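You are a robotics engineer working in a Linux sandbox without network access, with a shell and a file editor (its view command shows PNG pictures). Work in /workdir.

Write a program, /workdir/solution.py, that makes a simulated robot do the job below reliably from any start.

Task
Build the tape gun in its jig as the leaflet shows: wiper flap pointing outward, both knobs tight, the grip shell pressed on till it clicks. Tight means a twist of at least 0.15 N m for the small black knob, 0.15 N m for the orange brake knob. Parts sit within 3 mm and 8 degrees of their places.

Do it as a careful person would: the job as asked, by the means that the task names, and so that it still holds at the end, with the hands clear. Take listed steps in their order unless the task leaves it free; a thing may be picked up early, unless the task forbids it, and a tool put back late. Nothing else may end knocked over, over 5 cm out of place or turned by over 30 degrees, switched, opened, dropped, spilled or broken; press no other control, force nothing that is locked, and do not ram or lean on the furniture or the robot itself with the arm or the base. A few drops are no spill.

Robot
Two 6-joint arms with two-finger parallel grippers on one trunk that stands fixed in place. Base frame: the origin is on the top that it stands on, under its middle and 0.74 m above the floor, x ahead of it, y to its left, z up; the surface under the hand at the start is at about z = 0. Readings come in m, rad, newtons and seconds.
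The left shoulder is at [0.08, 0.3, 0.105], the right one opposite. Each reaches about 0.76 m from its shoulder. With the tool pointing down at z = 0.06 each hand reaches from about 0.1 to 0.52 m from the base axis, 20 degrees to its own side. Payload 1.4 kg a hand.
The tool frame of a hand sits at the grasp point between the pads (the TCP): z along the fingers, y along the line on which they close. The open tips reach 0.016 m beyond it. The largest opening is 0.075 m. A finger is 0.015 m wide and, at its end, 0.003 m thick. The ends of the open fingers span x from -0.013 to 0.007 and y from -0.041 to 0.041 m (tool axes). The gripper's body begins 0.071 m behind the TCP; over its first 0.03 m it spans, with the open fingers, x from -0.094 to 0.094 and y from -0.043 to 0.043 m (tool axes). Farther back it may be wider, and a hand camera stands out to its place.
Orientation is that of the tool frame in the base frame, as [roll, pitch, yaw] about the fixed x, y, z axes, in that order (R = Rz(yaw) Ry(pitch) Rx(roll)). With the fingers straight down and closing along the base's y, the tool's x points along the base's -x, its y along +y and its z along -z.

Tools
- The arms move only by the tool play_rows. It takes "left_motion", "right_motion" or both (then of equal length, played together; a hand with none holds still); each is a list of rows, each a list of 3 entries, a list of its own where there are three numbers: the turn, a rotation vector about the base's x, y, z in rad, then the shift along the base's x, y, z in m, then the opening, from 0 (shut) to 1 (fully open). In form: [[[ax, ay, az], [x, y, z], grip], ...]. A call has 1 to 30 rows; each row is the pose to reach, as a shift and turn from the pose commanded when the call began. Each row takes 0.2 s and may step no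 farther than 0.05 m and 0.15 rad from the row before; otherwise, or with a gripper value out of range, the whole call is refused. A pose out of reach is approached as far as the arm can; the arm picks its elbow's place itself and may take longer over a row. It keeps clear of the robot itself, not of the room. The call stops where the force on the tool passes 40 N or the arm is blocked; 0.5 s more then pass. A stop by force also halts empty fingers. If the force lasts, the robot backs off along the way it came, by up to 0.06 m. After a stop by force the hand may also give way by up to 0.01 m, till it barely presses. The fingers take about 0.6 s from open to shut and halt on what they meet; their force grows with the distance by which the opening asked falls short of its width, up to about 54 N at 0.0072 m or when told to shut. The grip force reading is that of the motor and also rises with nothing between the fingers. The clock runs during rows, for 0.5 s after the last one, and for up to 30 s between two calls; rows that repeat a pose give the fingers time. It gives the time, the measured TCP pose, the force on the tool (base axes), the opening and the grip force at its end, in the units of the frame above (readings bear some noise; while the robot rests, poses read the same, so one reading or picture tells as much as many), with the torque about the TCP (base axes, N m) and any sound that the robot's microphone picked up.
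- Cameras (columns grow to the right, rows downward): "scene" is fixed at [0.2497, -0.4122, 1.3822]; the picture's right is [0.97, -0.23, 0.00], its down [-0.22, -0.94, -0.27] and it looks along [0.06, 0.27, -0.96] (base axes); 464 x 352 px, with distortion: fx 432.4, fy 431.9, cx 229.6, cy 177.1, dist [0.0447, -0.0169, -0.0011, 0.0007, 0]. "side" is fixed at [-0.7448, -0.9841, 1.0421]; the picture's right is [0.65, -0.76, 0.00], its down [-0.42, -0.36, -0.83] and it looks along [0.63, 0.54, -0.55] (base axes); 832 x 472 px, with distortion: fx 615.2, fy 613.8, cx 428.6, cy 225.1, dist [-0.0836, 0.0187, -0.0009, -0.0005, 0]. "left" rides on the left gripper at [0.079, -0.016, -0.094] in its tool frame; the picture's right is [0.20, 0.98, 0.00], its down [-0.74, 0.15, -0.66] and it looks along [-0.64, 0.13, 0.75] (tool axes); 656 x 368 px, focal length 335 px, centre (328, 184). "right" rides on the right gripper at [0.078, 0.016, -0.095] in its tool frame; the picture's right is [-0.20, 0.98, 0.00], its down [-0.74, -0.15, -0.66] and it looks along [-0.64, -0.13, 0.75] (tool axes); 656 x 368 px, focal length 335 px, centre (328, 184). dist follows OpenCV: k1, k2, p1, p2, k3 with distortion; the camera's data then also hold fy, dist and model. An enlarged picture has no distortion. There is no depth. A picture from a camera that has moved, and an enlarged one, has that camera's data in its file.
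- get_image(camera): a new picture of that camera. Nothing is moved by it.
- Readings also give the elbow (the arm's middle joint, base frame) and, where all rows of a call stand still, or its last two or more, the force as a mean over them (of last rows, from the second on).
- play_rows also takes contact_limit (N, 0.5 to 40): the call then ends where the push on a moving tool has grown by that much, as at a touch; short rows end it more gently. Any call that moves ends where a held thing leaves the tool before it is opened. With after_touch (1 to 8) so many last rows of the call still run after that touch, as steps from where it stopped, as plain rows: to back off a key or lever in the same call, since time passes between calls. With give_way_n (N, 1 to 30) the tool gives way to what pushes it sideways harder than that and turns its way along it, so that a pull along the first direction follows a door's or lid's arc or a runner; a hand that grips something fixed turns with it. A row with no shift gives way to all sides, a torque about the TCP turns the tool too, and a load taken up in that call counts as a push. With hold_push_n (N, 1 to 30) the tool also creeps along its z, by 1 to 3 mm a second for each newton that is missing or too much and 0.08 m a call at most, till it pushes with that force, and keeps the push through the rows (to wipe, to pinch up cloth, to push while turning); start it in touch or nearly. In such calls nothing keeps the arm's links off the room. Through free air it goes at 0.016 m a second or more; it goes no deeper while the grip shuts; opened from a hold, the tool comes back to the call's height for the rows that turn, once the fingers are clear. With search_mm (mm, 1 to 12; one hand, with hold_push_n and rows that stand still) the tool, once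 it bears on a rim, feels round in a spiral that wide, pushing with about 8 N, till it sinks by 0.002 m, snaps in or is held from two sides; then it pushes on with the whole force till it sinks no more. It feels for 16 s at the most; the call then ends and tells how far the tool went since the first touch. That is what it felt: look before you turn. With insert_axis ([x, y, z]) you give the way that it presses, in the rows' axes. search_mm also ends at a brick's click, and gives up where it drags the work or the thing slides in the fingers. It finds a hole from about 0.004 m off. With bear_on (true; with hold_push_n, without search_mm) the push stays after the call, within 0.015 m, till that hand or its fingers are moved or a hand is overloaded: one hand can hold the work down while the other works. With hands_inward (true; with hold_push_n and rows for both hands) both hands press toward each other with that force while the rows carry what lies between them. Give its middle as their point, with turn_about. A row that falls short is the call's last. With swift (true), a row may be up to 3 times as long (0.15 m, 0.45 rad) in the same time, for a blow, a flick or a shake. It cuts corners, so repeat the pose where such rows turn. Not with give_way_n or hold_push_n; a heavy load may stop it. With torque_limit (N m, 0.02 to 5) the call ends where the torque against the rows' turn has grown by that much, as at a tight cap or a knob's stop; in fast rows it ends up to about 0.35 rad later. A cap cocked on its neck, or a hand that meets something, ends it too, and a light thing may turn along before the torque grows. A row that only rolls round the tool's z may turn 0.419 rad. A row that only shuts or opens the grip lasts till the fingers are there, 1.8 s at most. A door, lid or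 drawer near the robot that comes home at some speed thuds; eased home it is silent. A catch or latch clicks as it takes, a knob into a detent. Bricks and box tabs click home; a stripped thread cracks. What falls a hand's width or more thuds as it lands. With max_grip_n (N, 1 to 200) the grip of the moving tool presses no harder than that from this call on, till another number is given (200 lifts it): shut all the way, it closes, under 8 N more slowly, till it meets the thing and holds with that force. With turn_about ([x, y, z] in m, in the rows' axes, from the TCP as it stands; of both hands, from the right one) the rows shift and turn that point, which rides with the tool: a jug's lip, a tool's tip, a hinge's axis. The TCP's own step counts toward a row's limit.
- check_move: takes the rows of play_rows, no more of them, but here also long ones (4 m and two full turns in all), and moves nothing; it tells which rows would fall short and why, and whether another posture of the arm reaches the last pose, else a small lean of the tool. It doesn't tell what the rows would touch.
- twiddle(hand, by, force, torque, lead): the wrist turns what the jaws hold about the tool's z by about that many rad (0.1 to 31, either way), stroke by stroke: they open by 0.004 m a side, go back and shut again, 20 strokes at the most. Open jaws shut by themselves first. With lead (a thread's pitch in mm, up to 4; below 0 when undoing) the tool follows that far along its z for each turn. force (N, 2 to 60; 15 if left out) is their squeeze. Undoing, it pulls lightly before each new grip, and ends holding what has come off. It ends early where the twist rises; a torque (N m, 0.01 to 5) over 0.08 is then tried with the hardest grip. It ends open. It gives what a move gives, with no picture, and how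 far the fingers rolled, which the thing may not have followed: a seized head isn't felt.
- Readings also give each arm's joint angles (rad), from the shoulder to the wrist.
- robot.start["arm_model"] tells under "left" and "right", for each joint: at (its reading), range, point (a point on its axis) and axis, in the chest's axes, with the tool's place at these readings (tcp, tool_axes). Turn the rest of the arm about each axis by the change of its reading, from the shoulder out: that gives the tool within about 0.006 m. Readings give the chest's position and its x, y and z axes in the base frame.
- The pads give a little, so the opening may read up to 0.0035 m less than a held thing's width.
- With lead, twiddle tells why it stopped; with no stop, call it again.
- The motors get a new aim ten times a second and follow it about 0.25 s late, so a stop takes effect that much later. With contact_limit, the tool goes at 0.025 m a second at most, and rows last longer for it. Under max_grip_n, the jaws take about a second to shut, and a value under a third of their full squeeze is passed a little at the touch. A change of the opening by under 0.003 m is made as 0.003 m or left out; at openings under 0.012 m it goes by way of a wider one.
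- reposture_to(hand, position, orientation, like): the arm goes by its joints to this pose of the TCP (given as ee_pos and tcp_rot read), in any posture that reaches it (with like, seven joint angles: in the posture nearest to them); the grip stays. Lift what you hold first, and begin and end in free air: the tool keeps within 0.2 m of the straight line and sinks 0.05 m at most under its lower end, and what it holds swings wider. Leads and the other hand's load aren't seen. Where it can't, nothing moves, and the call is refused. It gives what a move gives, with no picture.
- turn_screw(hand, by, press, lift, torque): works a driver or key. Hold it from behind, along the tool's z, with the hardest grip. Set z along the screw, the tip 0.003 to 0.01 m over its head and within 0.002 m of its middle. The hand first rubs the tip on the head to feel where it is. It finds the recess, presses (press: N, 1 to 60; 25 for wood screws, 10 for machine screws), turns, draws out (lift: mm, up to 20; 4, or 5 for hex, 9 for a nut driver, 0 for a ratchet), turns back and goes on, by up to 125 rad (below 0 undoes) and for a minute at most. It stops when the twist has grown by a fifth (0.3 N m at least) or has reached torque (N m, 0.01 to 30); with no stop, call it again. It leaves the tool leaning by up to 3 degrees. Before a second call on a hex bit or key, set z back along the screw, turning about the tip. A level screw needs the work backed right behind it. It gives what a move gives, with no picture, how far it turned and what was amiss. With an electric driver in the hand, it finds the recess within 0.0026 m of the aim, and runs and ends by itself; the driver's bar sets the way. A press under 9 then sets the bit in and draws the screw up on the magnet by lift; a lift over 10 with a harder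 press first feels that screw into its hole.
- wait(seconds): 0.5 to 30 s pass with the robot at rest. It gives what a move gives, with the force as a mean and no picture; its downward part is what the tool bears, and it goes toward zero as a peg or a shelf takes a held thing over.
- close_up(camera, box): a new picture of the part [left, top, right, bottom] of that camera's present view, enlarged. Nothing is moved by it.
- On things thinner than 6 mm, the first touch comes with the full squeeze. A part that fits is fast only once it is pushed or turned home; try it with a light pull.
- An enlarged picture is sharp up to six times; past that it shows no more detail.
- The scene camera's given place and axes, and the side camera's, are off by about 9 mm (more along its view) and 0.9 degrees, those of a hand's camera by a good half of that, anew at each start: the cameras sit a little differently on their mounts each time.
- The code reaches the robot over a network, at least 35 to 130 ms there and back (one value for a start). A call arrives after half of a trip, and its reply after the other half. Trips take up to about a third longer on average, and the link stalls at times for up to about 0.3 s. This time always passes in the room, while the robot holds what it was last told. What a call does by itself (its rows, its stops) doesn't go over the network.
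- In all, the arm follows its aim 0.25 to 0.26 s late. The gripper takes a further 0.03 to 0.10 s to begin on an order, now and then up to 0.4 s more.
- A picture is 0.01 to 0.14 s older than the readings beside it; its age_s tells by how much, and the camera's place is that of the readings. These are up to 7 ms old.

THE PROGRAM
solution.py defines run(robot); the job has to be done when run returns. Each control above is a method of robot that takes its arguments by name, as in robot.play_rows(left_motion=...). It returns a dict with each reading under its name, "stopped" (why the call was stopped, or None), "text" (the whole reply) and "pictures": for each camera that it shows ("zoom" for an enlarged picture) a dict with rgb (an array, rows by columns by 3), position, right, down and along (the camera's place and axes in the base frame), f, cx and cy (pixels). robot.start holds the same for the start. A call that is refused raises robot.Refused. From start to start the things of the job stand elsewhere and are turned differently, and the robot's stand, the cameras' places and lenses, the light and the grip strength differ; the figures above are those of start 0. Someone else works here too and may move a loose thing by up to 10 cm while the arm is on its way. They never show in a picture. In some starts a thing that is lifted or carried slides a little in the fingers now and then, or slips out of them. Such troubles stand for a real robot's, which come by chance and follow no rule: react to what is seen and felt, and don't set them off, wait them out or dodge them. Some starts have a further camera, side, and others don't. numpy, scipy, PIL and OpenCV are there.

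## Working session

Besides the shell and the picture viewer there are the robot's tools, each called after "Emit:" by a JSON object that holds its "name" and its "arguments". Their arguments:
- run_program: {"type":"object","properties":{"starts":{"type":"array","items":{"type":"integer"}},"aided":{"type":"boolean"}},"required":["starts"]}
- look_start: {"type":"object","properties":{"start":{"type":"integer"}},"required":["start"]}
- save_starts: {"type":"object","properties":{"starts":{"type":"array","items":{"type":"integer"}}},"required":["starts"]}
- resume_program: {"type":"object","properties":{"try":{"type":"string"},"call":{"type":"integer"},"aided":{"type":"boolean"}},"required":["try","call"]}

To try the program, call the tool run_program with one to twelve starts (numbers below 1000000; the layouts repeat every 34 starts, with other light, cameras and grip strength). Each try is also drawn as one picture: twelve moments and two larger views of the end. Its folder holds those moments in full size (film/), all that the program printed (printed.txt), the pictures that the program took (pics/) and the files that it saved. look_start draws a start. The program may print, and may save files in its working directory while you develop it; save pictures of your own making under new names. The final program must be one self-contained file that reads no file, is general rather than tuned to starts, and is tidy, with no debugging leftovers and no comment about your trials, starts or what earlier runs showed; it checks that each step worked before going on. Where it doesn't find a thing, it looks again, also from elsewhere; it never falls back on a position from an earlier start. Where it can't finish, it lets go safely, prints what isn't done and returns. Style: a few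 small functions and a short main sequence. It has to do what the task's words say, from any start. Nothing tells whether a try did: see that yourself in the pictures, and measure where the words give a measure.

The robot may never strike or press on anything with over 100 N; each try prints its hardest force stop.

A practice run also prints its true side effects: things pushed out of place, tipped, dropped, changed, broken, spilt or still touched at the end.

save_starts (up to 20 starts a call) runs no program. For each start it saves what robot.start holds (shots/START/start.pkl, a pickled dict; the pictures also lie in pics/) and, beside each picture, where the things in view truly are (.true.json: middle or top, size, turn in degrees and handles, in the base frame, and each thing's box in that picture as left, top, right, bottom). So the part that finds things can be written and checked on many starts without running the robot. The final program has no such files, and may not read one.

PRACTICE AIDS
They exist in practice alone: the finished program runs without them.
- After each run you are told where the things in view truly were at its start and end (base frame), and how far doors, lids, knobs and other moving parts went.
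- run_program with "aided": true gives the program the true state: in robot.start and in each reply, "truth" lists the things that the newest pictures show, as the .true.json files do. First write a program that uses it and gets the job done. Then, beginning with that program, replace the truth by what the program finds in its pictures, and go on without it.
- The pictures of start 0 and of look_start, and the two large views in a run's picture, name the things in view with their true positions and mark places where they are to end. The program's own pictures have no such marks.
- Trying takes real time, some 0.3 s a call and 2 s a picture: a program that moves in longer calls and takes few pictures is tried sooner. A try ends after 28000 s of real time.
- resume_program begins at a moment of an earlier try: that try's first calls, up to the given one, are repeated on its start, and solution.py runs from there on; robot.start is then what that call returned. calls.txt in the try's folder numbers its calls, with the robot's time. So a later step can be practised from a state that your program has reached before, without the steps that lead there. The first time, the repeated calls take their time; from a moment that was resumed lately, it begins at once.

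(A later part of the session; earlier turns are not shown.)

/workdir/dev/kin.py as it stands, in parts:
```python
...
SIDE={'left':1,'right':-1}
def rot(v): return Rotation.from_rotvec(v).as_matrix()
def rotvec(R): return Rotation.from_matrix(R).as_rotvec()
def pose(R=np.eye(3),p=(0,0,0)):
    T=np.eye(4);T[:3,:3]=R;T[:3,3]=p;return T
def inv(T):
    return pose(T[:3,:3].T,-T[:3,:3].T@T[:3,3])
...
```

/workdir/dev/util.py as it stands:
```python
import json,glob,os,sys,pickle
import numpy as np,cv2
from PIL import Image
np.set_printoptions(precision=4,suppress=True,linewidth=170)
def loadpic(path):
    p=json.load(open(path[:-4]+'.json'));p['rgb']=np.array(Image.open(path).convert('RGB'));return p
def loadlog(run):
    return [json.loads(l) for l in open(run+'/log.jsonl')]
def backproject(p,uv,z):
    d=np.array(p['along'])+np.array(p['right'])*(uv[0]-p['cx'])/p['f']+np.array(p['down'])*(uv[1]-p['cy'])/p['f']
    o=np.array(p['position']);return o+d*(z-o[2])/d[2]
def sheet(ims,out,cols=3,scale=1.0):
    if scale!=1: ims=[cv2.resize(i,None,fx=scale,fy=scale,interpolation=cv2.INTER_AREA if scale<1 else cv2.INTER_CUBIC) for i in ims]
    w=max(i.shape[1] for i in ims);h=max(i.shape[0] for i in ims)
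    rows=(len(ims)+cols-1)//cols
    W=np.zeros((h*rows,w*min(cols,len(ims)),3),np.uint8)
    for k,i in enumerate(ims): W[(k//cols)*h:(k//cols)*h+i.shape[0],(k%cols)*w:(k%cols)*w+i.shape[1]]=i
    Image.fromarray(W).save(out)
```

View /workdir/view/a.png

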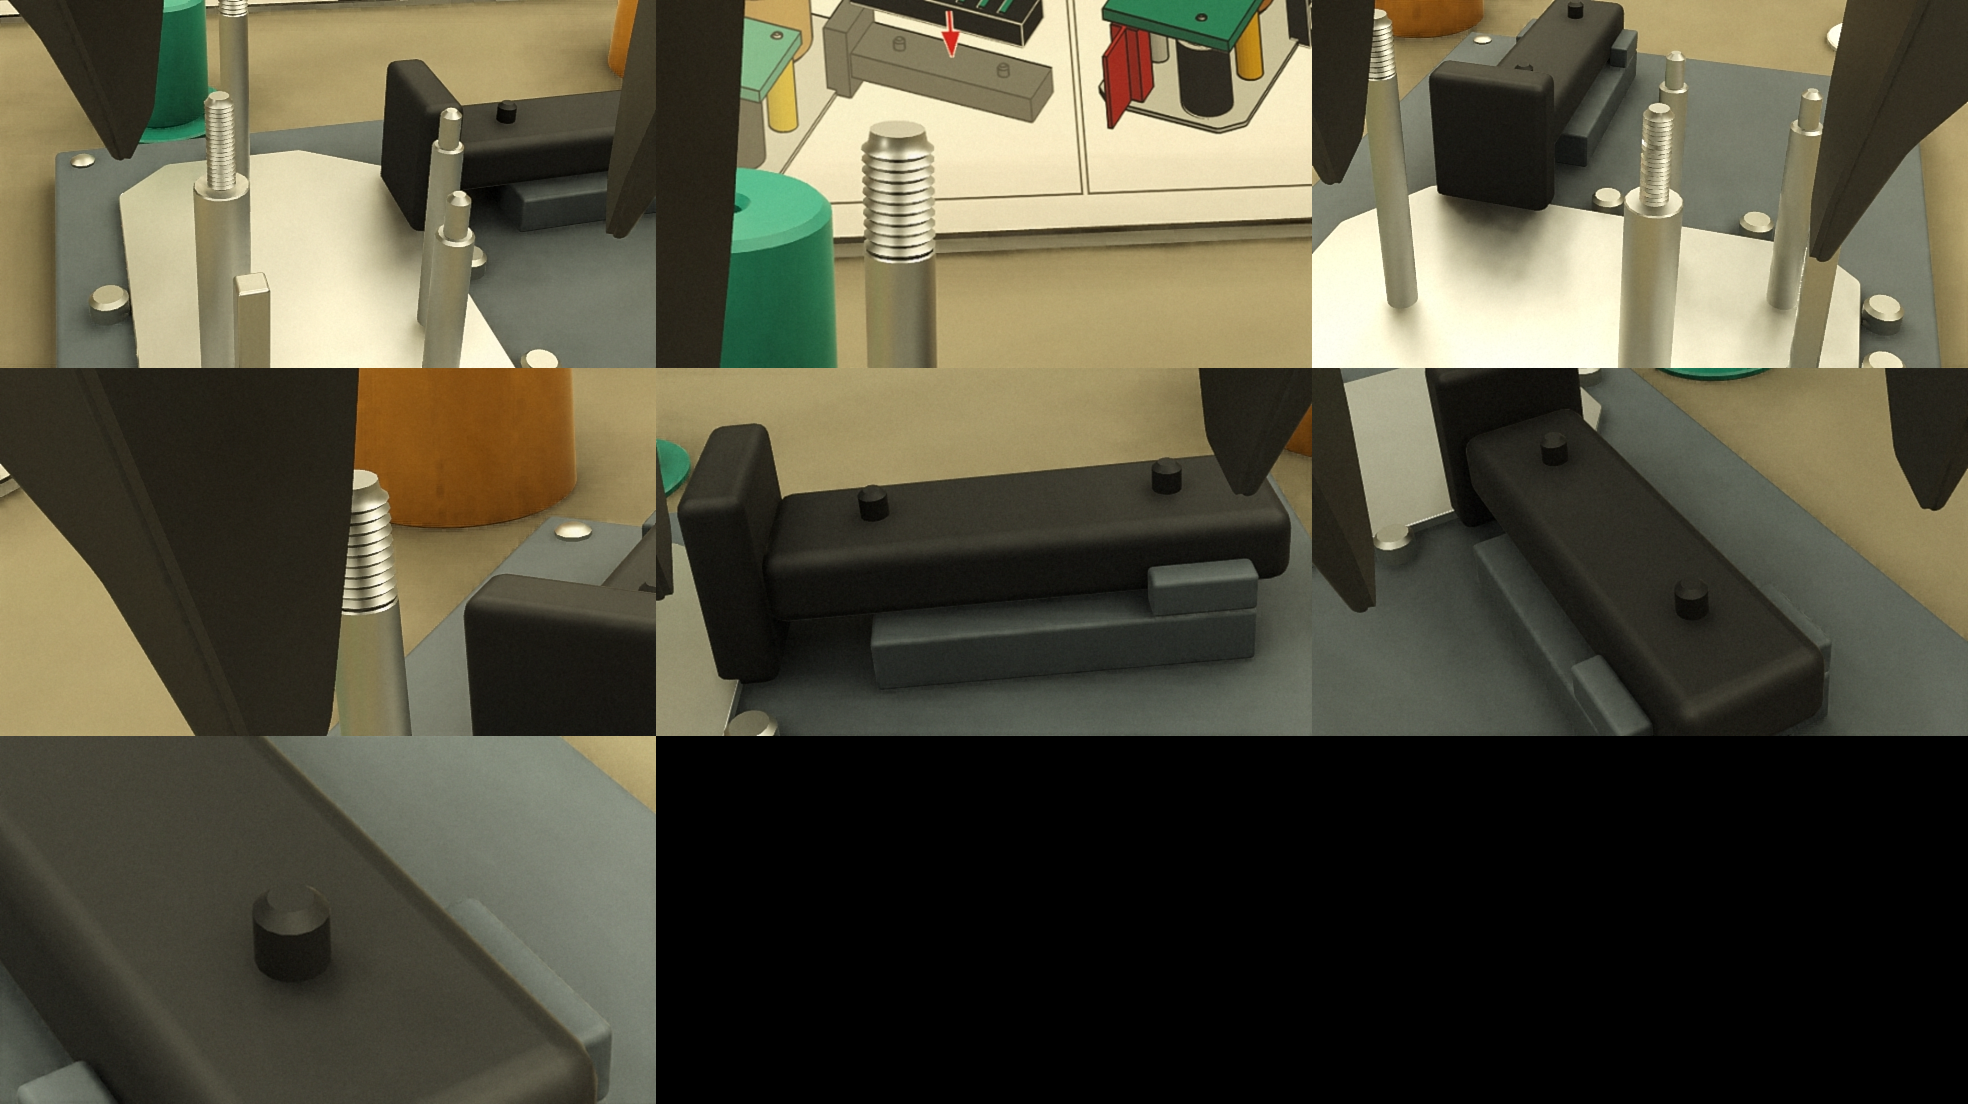

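View /workdir/view/b.png

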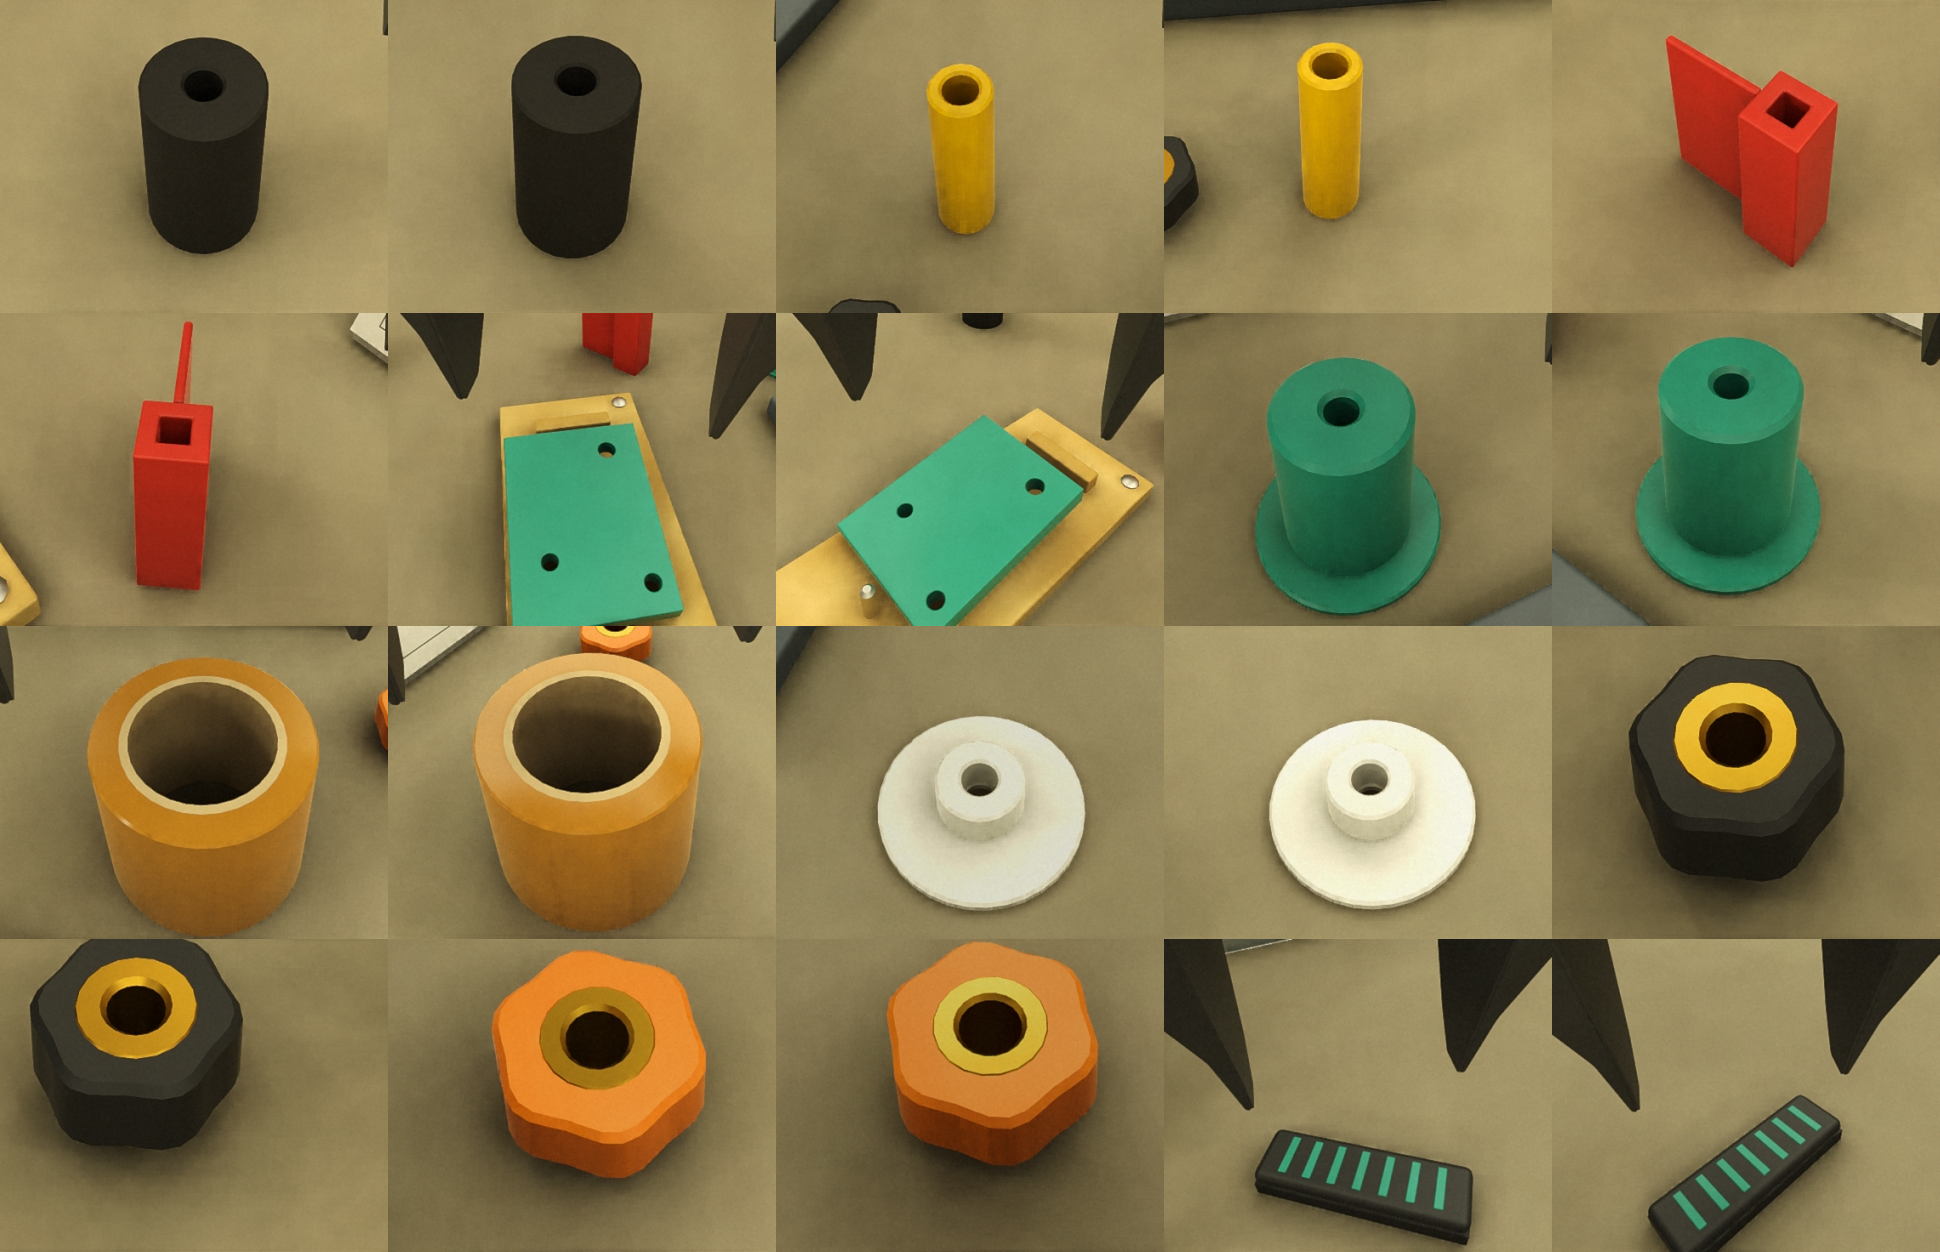

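```bash
cd /workdir; cat > dev/vis.py <<'E'
import cv2
import numpy as np
from scipy.spatial import ConvexHull
from kin import *

def apply(T,P): return P@T[:3,:3].T+T[:3,3]
def twist(x): return pose(rot(x[3:]),x[:3])
def untwist(T): return np.r_[T[:3,3],rotvec(T[:3,:3])]
def circle(x,y,r,n=24):
    a=np.arange(n)*2*np.pi/n
    return np.c_[x+r*np.cos(a),y+r*np.sin(a)]
def rect(x0,x1,y0,y1): return np.array([[x0,y0],[x1,y0],[x1,y1],[x0,y1]],float)
def at(outline,z): return np.c_[outline,np.full(len(outline),z)]

class Shape:
    """Convex solids and the edges by which they are recognised. Built in mm, used in m."""
    def __init__(s,step=3.):
        s.step=step;s.P=[];s.D=[];s.walls=[];s.solids=[];s.planes=None
    def line(s,a,b):
        a,b=np.array(a,float),np.array(b,float);L=np.linalg.norm(b-a);n=max(1,round(L/s.step+.01))
        s.P+=list((a+np.outer((np.arange(n)+.5)/n,b-a))/1000);s.D+=[(b-a)/L]*n;return s
    def loop(s,outline,z):
        V=at(outline,z)
        for a,b in zip(V,np.roll(V,-1,0)): s.line(a,b)
        return s
    def ring(s,x,y,r,z):
        n=max(10,round(2*np.pi*r/s.step));u=circle(0,0,1,n)
        s.P+=list(at(u*r+(x,y),z)/1000);s.D+=list(at(u@[[0,1],[-1,0]],0));return s
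    def solid(s,V):
        s.solids.append(np.array(V,float)/1000);return s
    def prism(s,outline,z0,z1,foot=True):
        s.loop(outline,z1).solid(np.r_[at(outline,z0),at(outline,z1)])
        if foot: s.loop(outline,z0)
        for x,y in outline: s.line((x,y,z0),(x,y,z1))
        return s
    def round(s,x,y,r,z0,z1,foot=True,top=True):
        if top: s.ring(x,y,r,z1)
        if foot: s.ring(x,y,r,z0)
        n=max(1,round((z1-z0)/s.step+.01))
        s.walls+=[np.array([x,y,z0+(z1-z0)*(i+.5)/n,r])/1000 for i in range(n)]
        o=circle(x,y,r,16);return s.solid(np.r_[at(o,z0),at(o,z1)])
    def edges(s,eye):
        P,D=np.array(s.P).reshape(-1,3),np.array(s.D).reshape(-1,3)
        if not s.walls: return P,D
        W=np.array(s.walls);v=eye[:2]-W[:,:2];d=np.maximum(np.linalg.norm(v,axis=1),1e-9)
        a,b=np.arctan2(v[:,1],v[:,0]),np.arccos(np.minimum(W[:,3]/d,1))
        S=[W[:,:3]+W[:,3:]*np.c_[np.cos(t),np.sin(t),0*t] for t in (a+b,a-b)]
        return np.vstack([P,*S]),np.vstack([D,np.tile([0,0,1.],(2*len(W),1))])
    def hides(s,P,eye,grow=-.00025):
        if s.planes is None:
            s.planes=[np.unique(ConvexHull(V).equations.round(7),axis=0) for V in s.solids]
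        out=np.zeros(len(P),bool)
        for E in s.planes:
            h=P@E[:,:3].T+E[:,3]-grow;e=E[:,:3]@eye+E[:,3]-grow
            with np.errstate(divide='ignore',invalid='ignore'): t=h/(h-e)
            enter=np.where(h>0,np.where(e>0,2,t),0).max(1);leave=np.where((h<=0)&(e>0),t,1).min(1)
            out|=enter<leave
        return out

class Photo:
    def __init__(s,pic):
        s.rgb=pic['rgb'];s.f=pic['f'];s.c=np.array([pic['cx'],pic['cy']])-.5
        U,_,V=np.linalg.svd(np.array([pic['right'],pic['down'],pic['along']]).T)
        s.T=pose(U@V,pic['position']);s.size=np.array(s.rgb.shape[1::-1])
        img=cv2.GaussianBlur((s.rgb/np.float32(255))**.75*255,(0,0),.7)
        gx,gy=(cv2.Scharr(img,cv2.CV_32F,*d)/32 for d in ((1,0),(0,1)))
        s.grad=np.dstack([(gx*gx-gy*gy).mean(2),(2*gx*gy).mean(2)])
        s.blocked=None
    def project(s,Q): return Q[...,:2]/np.maximum(Q[...,2:],1e-3)*s.f+s.c
    def strength(s,uv,n):
        g=cv2.remap(s.grad,uv.astype(np.float32),None,cv2.INTER_LINEAR)
        return np.sqrt(np.maximum(0,g[...,0]*(n[:,:1]**2-n[:,1:]**2)+g[...,1]*2*n[:,:1]*n[:,1:]))
    def visible(s,shape,T,others=()):
        eye=inv(T)[:3,3];P,D=shape.edges(eye);Q=apply(T,P);uv=s.project(Q)
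        ok=(Q[:,2]>.02)&(uv>2).all(1)&(uv<s.size-3).all(1)
        ok[ok]=~shape.hides(P[ok],eye)
        for o,To,grow in others:
            ok[ok]=~o.hides(apply(inv(To),Q[ok]),inv(To)[:3,3],grow)
        if s.blocked is not None:
            i=uv[ok].round().astype(int);ok[ok]=s.blocked[i[:,1],i[:,0]]==0
        t=s.project(Q+1e-4*D@T[:3,:3].T)-uv
        n=t[:,::-1]*(1,-1)/np.maximum(np.linalg.norm(t,axis=1,keepdims=True),1e-9)
        return ok,P,uv,n
    def match(s,uv,n,reach):
        k=np.arange(-np.ceil(reach)-1,np.ceil(reach)+1.1,.5)
        g=s.strength(uv[:,None]+k[:,None]*n[:,None],n)
        a,b,c=g[:,:-4],g[:,2:-2],g[:,4:]
        peak=(b>=g[:,1:-3])&(b>g[:,3:-1])
        w=peak*b*b/(b*b+16)
        i=(w*np.sqrt(b)*np.exp(-(k[2:-2]/reach)**2*1.5)).argmax(1);j=np.arange(len(uv))
        a,b,c=a[j,i],b[j,i],c[j,i]
        return k[2:-2][i]+np.clip((a-c)/np.minimum(2*(a-2*b+c),-1e-6),-.6,.6),w[j,i]
    def jacobian(s,T,P,n):
        Q=apply(T,P)
        g=np.c_[n,-(n*Q[:,:2]).sum(1)/Q[:,2]]*s.f/Q[:,2:]@T[:3,:3]
        return np.c_[g,np.cross(P,g)]

def shift_search(photo,shape,T,span,others=()):
    """Slides the outline over the picture; gives the best shift in pixels and its score."""
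    ok,P,uv,n=photo.visible(shape,T,others)
    if ok.sum()<8: return np.zeros(2),0
    uv,n=uv[ok].round().astype(int),n[ok]
    bins=np.round(np.arctan2(n[:,1],n[:,0])/np.pi*8).astype(int)%8
    total=np.zeros((2*span+1,)*2,np.float32)
    for b in np.unique(bins):
        e=np.maximum(0,photo.grad@np.float32([np.cos(b*np.pi/4),np.sin(b*np.pi/4)]))
        e=e/(e+60)
        if photo.blocked is not None: e[photo.blocked>0]=.15
        e=np.pad(cv2.GaussianBlur(e,(0,0),1.5),span,constant_values=.15)
        for u,v in uv[bins==b]: total+=e[v:v+2*span+1,u:u+2*span+1]
    v,u=np.unravel_index(total.argmax(),total.shape)
    return np.array([u-span,v-span]),total.max()/len(uv)

def fit(photos,shape,T,sigma,reaches=(6,4,3,2,2),others=(),prior=None):
    """Refines the pose T (in the camera) of the shape. Gives pose, information matrix and share of edges found."""
    prior=T if prior is None else prior
    W=np.diag(1/np.array(sigma)**2.)
    for reach in reaches:
        rows=[]
        for ph in photos:
            ok,P,uv,n=ph.visible(shape,T,others)
            if ok.any(): rows.append((ph.jacobian(T,P[ok],n[ok]),*ph.match(uv[ok],n[ok],reach)))
        if not rows: return T,W,0,0
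        J,d,w=(np.concatenate(c) for c in zip(*rows))
        e=untwist(inv(T)@prior);x=np.zeros(6)
        for k in (.6,.45,.3,.3):
            r=d-J@x;u=w/(1+(r/(k*reach))**2)**2/max(1,reach/2)**2
            H=J.T*u@J
            x=np.linalg.solve(H+W,J.T*u@d+W@e)
        T=T@twist(x)
    return T,H,float((w*(abs(d-J@x)<1)).mean()),len(d)

def draw(photo,shape,T,others=(),img=None,k=2):
    img=cv2.resize(photo.rgb,None,fx=k,fy=k,interpolation=cv2.INTER_CUBIC) if img is None else img
    ok,P,uv,n=photo.visible(shape,T,others)
    if ok.any():
        d,w=photo.match(uv[ok],n[ok],2)
        for p,a,b in zip(uv[ok],d,w):
            cv2.circle(img,tuple((((p+.5)*k-.5)*16).round().astype(int).tolist()),16,(0,255,0) if b>.4 and abs(a)<1 else (255,0,255),-1,cv2.LINE_AA,4)
    return img
E
cat > dev/jigmodel.py <<'E'
from vis import *
G0=dict(bx0=-94,bx1=94,by0=-114,by1=117,bz=11.5,pz=15,
 px1=74,py1=100,py0=12,a0=85,a1=38.5,a2=56,a3=-60,a4=25,a5=87,a6=-63,a7=57,
 sx=40.5,sy=65,sr=4,sz=92,sz0=82, tx=-25,ty=79,tr=6,tz=65.5,tr2=3,tz2=83,
 qx=-57.5,qy=79.3,qr=3,qz=59,ax=-53,ay=37,ar=4,az=65.5,ar2=2.4,az2=73,gx=-19,gy=25.3,
 p0x=78.2,p0y=61.7,p1x=5.5,p1y=104.9,p2x=-38.9,p2y=104.6,p3x=.8,p3y=6.7,p4x=-43.9,p4y=6.3,p5x=-78.8,p5y=57.3,p6x=-78.8,p6y=35.4,pr=4.5,pr2=3.6,pt=19,
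 w0=-84,w1=85,w2=-105,w3=109,wr=3.8,wz=12.3,
 hx0=20.5,hx1=51,hy0=-99,hz0=22,hz1=35,cx0=12,cx1=58,cy0=4,cy1=16,cz=52,kx=36,k1=-18,k2=-78,kz=40,kr=3)
def jig(g,step=3.,handle=True):
    class A: pass
    a=A();a.__dict__.update(g)
    s=Shape(step*1.5)
    s.loop(rect(a.bx0,a.bx1,a.by0,a.by1),a.bz).solid(np.r_[at(rect(a.bx0,a.bx1,a.by0,a.by1),0),at(rect(a.bx0,a.bx1,a.by0,a.by1),a.bz)])
    s.step=step
    o=np.array([(a.px1,a.a0),(a.px1,a.a1),(a.a2,a.py0),(a.a3,a.py0),(-a.px1,a.a4),(-a.px1,a.a5),(a.a6,a.py1),(a.a7,a.py1)])
    s.loop(o,a.pz).solid(np.r_[at(o,a.bz),at(o,a.pz)])
    s.round(a.sx,a.sy,a.sr,a.pz,a.sz,top=False)
    s.round(a.tx,a.ty,a.tr,a.pz,a.tz).round(a.tx,a.ty,a.tr2,a.tz,a.tz2,top=False,foot=False)
    s.ring(a.sx,a.sy,g.get('str',2.6),94).ring(a.tx,a.ty,g.get('ttr',1.8),g.get('ttz',85))
    s.prism(rect(a.qx-a.qr,a.qx+a.qr,a.qy-a.qr,a.qy+a.qr),a.pz,a.qz)
    for x,y in ((a.ax,a.ay),(a.gx,a.gy)):
        s.round(x,y,a.ar,a.pz,a.az).round(x,y,a.ar2,a.az,a.az2,top=False,foot=False)
    for i in range(7):
        x,y=g[f'p{i}x'],g[f'p{i}y'];o=circle(x,y,a.pr,16)
        s.ring(x,y,a.pr,a.pt-1).solid(np.r_[at(o,a.bz),at(o,a.pt-1)])
    for x in (a.w0,a.w1):
        for y in (a.w2,a.w3): s.ring(x,y,a.wr,a.wz)
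    if handle:
        s.prism(rect(a.hx0,a.hx1,a.hy0,a.cy0),a.hz0,a.hz1).prism(rect(a.cx0,a.cx1,a.cy0,a.cy1),a.bz,a.cz)
        for y in (a.k1,a.k2): s.round(a.kx,y,a.kr,a.hz1,a.kz)
    else:
        s.solid(np.r_[at(rect(a.hx0-8,a.hx1+8,a.hy0-1,a.cy0),0),at(rect(a.hx0-1,a.hx1+1,a.hy0-1,a.cy0),a.hz1+1)])
        s.solid(np.r_[at(rect(a.cx0-1,a.cx1+1,a.cy0-1,a.cy1+1),0),at(rect(a.cx0-1,a.cx1+1,a.cy0-1,a.cy1+1),a.cz+1)])
    return s
E
cat > dev/t.py <<'E'
import sys;sys.path.insert(0,'dev')
from util import *
from jigmodel import *
import time
J=jig(G0)
out={};ims=[]
for run,c in (('runs/006_start10',(.294,-.034,0)),('runs/006_start1',(.344,.016,0))):
  X=pose(p=c)
  for hand in SIDE:
    fs=sorted(glob.glob(f'{run}/pics/*_{hand}.png'))[1:]
    # fingers: pixels that are dark in nearly all pictures
    st=np.array([np.array(Image.open(f).convert('L')) for f in fs])
    m=(np.percentile(st,85,axis=0)<85).astype(np.uint8);m=cv2.dilate(cv2.morphologyEx(m,cv2.MORPH_CLOSE,np.ones((25,25),np.uint8)),np.ones((9,9),np.uint8))
    for f in fs:
        t0=time.time()
        ph=Photo(loadpic(f));ph.blocked=m;T0=inv(ph.T)@X
        best=None
        for roll in (-.06,-.03,0,.03,.06):
            T=pose(rot([0,0,roll]))@T0
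            d,sc=shift_search(ph,J,T,45)
            if best is None or sc>best[0]: best=(sc,pose(rot([-d[1]/ph.f,d[0]/ph.f,0]))@T)
        T=best[1]
        d,sc=shift_search(ph,J,T,12);T=pose(rot([-d[1]/ph.f,d[0]/ph.f,0]))@T
        T,H,q,n=fit([ph],J,T,[.01]*3+[.05]*3,(10,8,6,5,4,3,3,2,2))
        out[f]=(T,q,n,m)
        if len(out)%20==1: ims.append(draw(ph,J,T,k=1)); print(f,q,n,untwist(T0@inv(T)),time.time()-t0)
pickle.dump(out,open('dev/jigposes.pkl','wb'))
print(np.array([v[1] for v in out.values()]).round(2))
sheet(ims[:9],'view/a.png',3)
E
python3 dev/t.py
```

```text
runs/006_start10/pics/004_left.png 0.5979880456512349 756 [-0.0018  0.0052 -0.0065  0.0269  0.0233  0.0308] 0.17802166938781738
runs/006_start10/pics/049_left.png 0.5520498093096081 843 [-0.0073 -0.005  -0.0064 -0.0391  0.0229  0.0306] 0.16399741172790527
runs/006_start10/pics/093_left.png 0.5078693174241627 791 [-0.0051 -0.0135 -0.008  -0.0491 -0.0032 -0.0025] 0.16232776641845703
runs/006_start10/pics/138_right.png 0.4744888276935777 647 [ 0.0002 -0.0063  0.0032 -0.006  -0.01    0.0321] 0.16855502128601074
runs/006_start10/pics/183_right.png 0.501935326720848 761 [ 0.0062 -0.0058  0.0049  0.0022 -0.0239  0.0191] 0.1475820541381836
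runs/006_start1/pics/026_left.png 0.5253216135569966 624 [-0.0001  0.0046  0.0054  0.0639  0.0359  0.0302] 0.13367915153503418
runs/006_start1/pics/070_left.png 0.5175755157057593 636 [-0.0068 -0.0075  0.0111 -0.0342  0.0548  0.0534] 0.13496804237365723
runs/006_start1/pics/116_right.png 0.5312414924177902 731 [ 0.0034 -0.0006  0.0107 -0.0257 -0.0135  0.026 ] 0.14822673797607422
runs/006_start1/pics/160_right.png 0.4427054282597891 714 [ 0.0045 -0.0081  0.0037 -0.0275 -0.0146  0.0239] 0.14890170097351074
[0.6  0.53 0.57 0.5  0.53 0.45 0.45 0.49 0.48 0.46 0.46 0.48 0.56 0.55 0.53 0.55 0.55 0.59 0.55 0.57 0.55 0.55 0.57 0.54 0.6  0.62 0.56 0.56 0.51 0.53 0.52 0.52 0.57
 0.55 0.6  0.49 0.56 0.52 0.57 0.6  0.51 0.51 0.51 0.62 0.49 0.55 0.49 0.53 0.55 0.56 0.52 0.51 0.56 0.53 0.44 0.44 0.42 0.48 0.44 0.43 0.47 0.48 0.52 0.46 0.46 0.52
 0.48 0.47 0.43 0.43 0.44 0.49 0.44 0.52 0.5  0.52 0.49 0.47 0.54 0.45 0.5  0.47 0.5  0.52 0.48 0.51 0.52 0.58 0.51 0.54 0.52 0.49 0.53 0.55 0.5  0.47 0.48 0.53 0.48
 0.43 0.53 0.5  0.47 0.55 0.54 0.51 0.57 0.53 0.55 0.54 0.49 0.6  0.55 0.51 0.55 0.55 0.58 0.51 0.45 0.54 0.52 0.48 0.48 0.53 0.56 0.53 0.48 0.51 0.38 0.55 0.49 0.46
 0.49 0.55 0.5  0.55 0.5  0.56 0.5  0.54 0.53 0.57 0.53 0.55 0.48 0.47 0.47 0.5  0.45 0.48 0.49 0.53 0.47 0.5  0.45 0.43 0.48 0.52 0.5  0.39 0.44 0.5  0.51 0.45 0.51
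 0.58 0.5  0.55 0.53 0.47 0.57 0.49 0.47 0.48 0.54 0.54 0.54 0.53 0.54 0.54]
```

View /workdir/view/a.png

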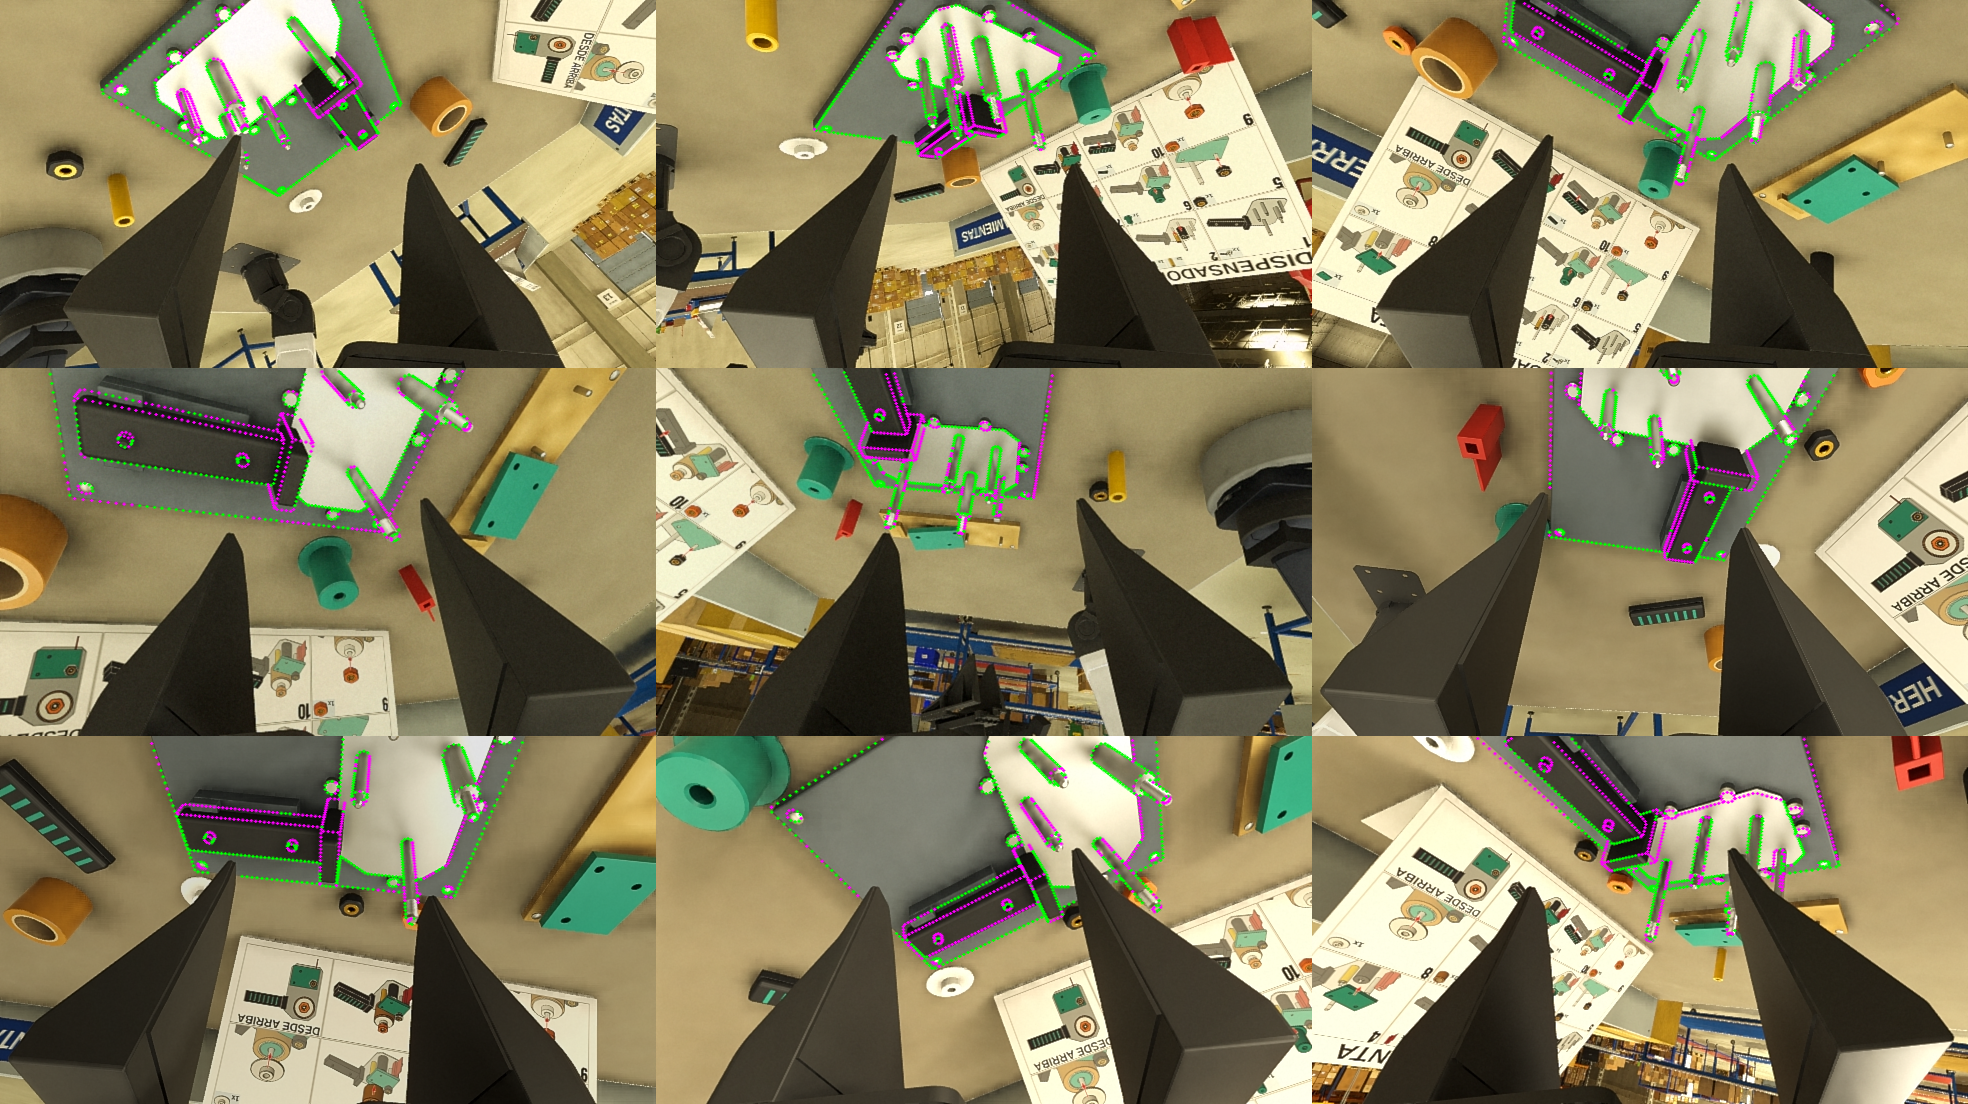

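```bash
cd /workdir; cat > dev/bundle.py <<'E'
from vis import *
def bundle(make,g,views,fixed=(),reaches=(4,3,3,2,2,2),gs=3.,verbose=True):
    """views: list of dicts(photos,T,others,[prior,sigma])"""
    g=dict(g);keys=[k for k in g if k not in fixed]
    for reach in reaches:
        S=make(g);Ss=[make({**g,k:g[k]+1e-3}) for k in keys]
        for s in [S]+Ss: s.P=np.array(s.P);s.D=np.array(s.D)
        A=np.eye(len(keys))/gs**2;b=np.zeros(len(keys));per=[];qs=[]
        for v in views:
            T=v['T'];eye=inv(T)[:3,3];P0=S.edges(eye)[0]
            dP=np.array([(s.edges(eye)[0]-P0)/1e-3 for s in Ss])
            Js=[];Gs=[];ds=[];ws=[]
            for ph in v['photos']:
                ok,P,uv,n=ph.visible(S,T,v.get('others',()))
                if not ok.any(): continue
                rr=reach*v.get('k',1)
                J=ph.jacobian(T,P[ok],n[ok]);d,w=ph.match(uv[ok],n[ok],rr)
                Js.append(J);Gs.append(np.einsum('knc,nc->nk',dP[:,ok],J[:,:3]));ds.append(d);ws.append(w/(1+(d/(.4*rr))**2)**2)
            J,Gm,d,w=map(np.concatenate,(Js,Gs,ds,ws))
            qs.append(np.mean((abs(d)<1)*(w>.1)))
            W=np.diag(1/np.array(v.get('sigma',[.01]*3+[.05]*3))**2);e=untwist(inv(T)@v['prior']) if 'prior' in v else np.zeros(6)
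            H=J.T*w@J+W;B=J.T*w@Gm;r=J.T*w@d+W@e
            A+=Gm.T*w@Gm-B.T@np.linalg.solve(H,B);b+=Gm.T*w@d-B.T@np.linalg.solve(H,r);per.append((H,B,r))
        x=np.linalg.solve(A,b)
        for k,dx in zip(keys,x): g[k]+=dx
        for v,(H,B,r) in zip(views,per): v['T']=v['T']@twist(np.linalg.solve(H,r-B@x))
        if verbose: print(reach,np.mean(qs).round(3),abs(x).max().round(3),keys[abs(x).argmax()])
    return g,dict(zip(keys,np.sqrt(np.diag(np.linalg.inv(A)))))
E
cat > dev/t.py <<'E'
import sys;sys.path.insert(0,'dev')
from util import *
from jigmodel import *
from bundle import *
out=pickle.load(open('dev/jigposes.pkl','rb'))
views=[]
for f,(T,q,n,m) in out.items():
    ph=Photo(loadpic(f));ph.blocked=m;views.append(dict(photos=[ph],T=T,f=f))
g={**G0,'str':2.6,'ttr':1.8,'ttz':85}
g,sd=bundle(jig,g,views,fixed=('px1','py1','pz','sx','sy'),reaches=(6,5,5,4,4,3,3,3,2,2,2,2))
print(', '.join(f'{k}={v:.2f}' for k,v in g.items()))
pickle.dump((g,{v['f']:v['T'] for v in views}),open('dev/jigfit.pkl','wb'))
S=jig(g)
sheet([draw(v['photos'][0],S,v['T'],k=3)[:620,400:1400] for v in (views[0],views[20],views[40],views[80])],'view/a.png',2)
E
time python3 dev/t.py
```

```text
6 0.536 2.38 hz1
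5 0.695 1.973 cx1
5 0.768 0.809 cx1
4 0.8 0.454 ttz
4 0.804 0.371 ttz
3 0.812 0.168 ttz
3 0.812 0.146 qz
3 0.811 0.193 qz
2 0.813 0.106 a7
2 0.811 0.09 qz
2 0.81 0.1 qz
2 0.808 0.099 qz
bx0=-93.51, bx1=95.35, by0=-115.53, by1=118.56, bz=11.48, pz=15.00, px1=74.00, py1=100.00, py0=11.84, a0=83.78, a1=39.06, a2=55.96, a3=-62.03, a4=23.83, a5=90.05, a6=-64.05, a7=57.79, sx=40.50, sy=65.00, sr=3.38, sz=92.00, sz0=82.00, tx=-26.06, ty=79.82, tr=5.86, tz=66.93, tr2=2.88, tz2=83.00, qx=-60.12, qy=79.79, qr=2.76, qz=63.62, ax=-54.10, ay=37.74, ar=3.70, az=66.53, ar2=2.25, az2=73.00, gx=-20.08, gy=25.80, p0x=79.41, p0y=61.90, p1x=5.82, p1y=105.61, p2x=-39.21, p2y=105.70, p3x=0.65, p3y=6.48, p4x=-44.32, p4y=6.27, p5x=-79.78, p5y=58.10, p6x=-79.64, p6y=36.02, pr=4.60, pr2=3.60, pt=17.88, w0=-84.30, w1=85.62, w2=-106.22, w3=109.93, wr=3.15, wz=12.44, hx0=21.89, hx1=49.77, hy0=-99.04, hz0=25.59, hz1=38.86, cx0=11.44, cx1=52.90, cy0=4.58, cy1=15.96, cz=55.19, kx=36.16, k1=-18.27, k2=-78.37, kz=40.20, kr=2.79, str=3.45, ttr=1.96, ttz=88.42
real	0m39.346s
user	1m7.717s
sys	0m0.933s
```

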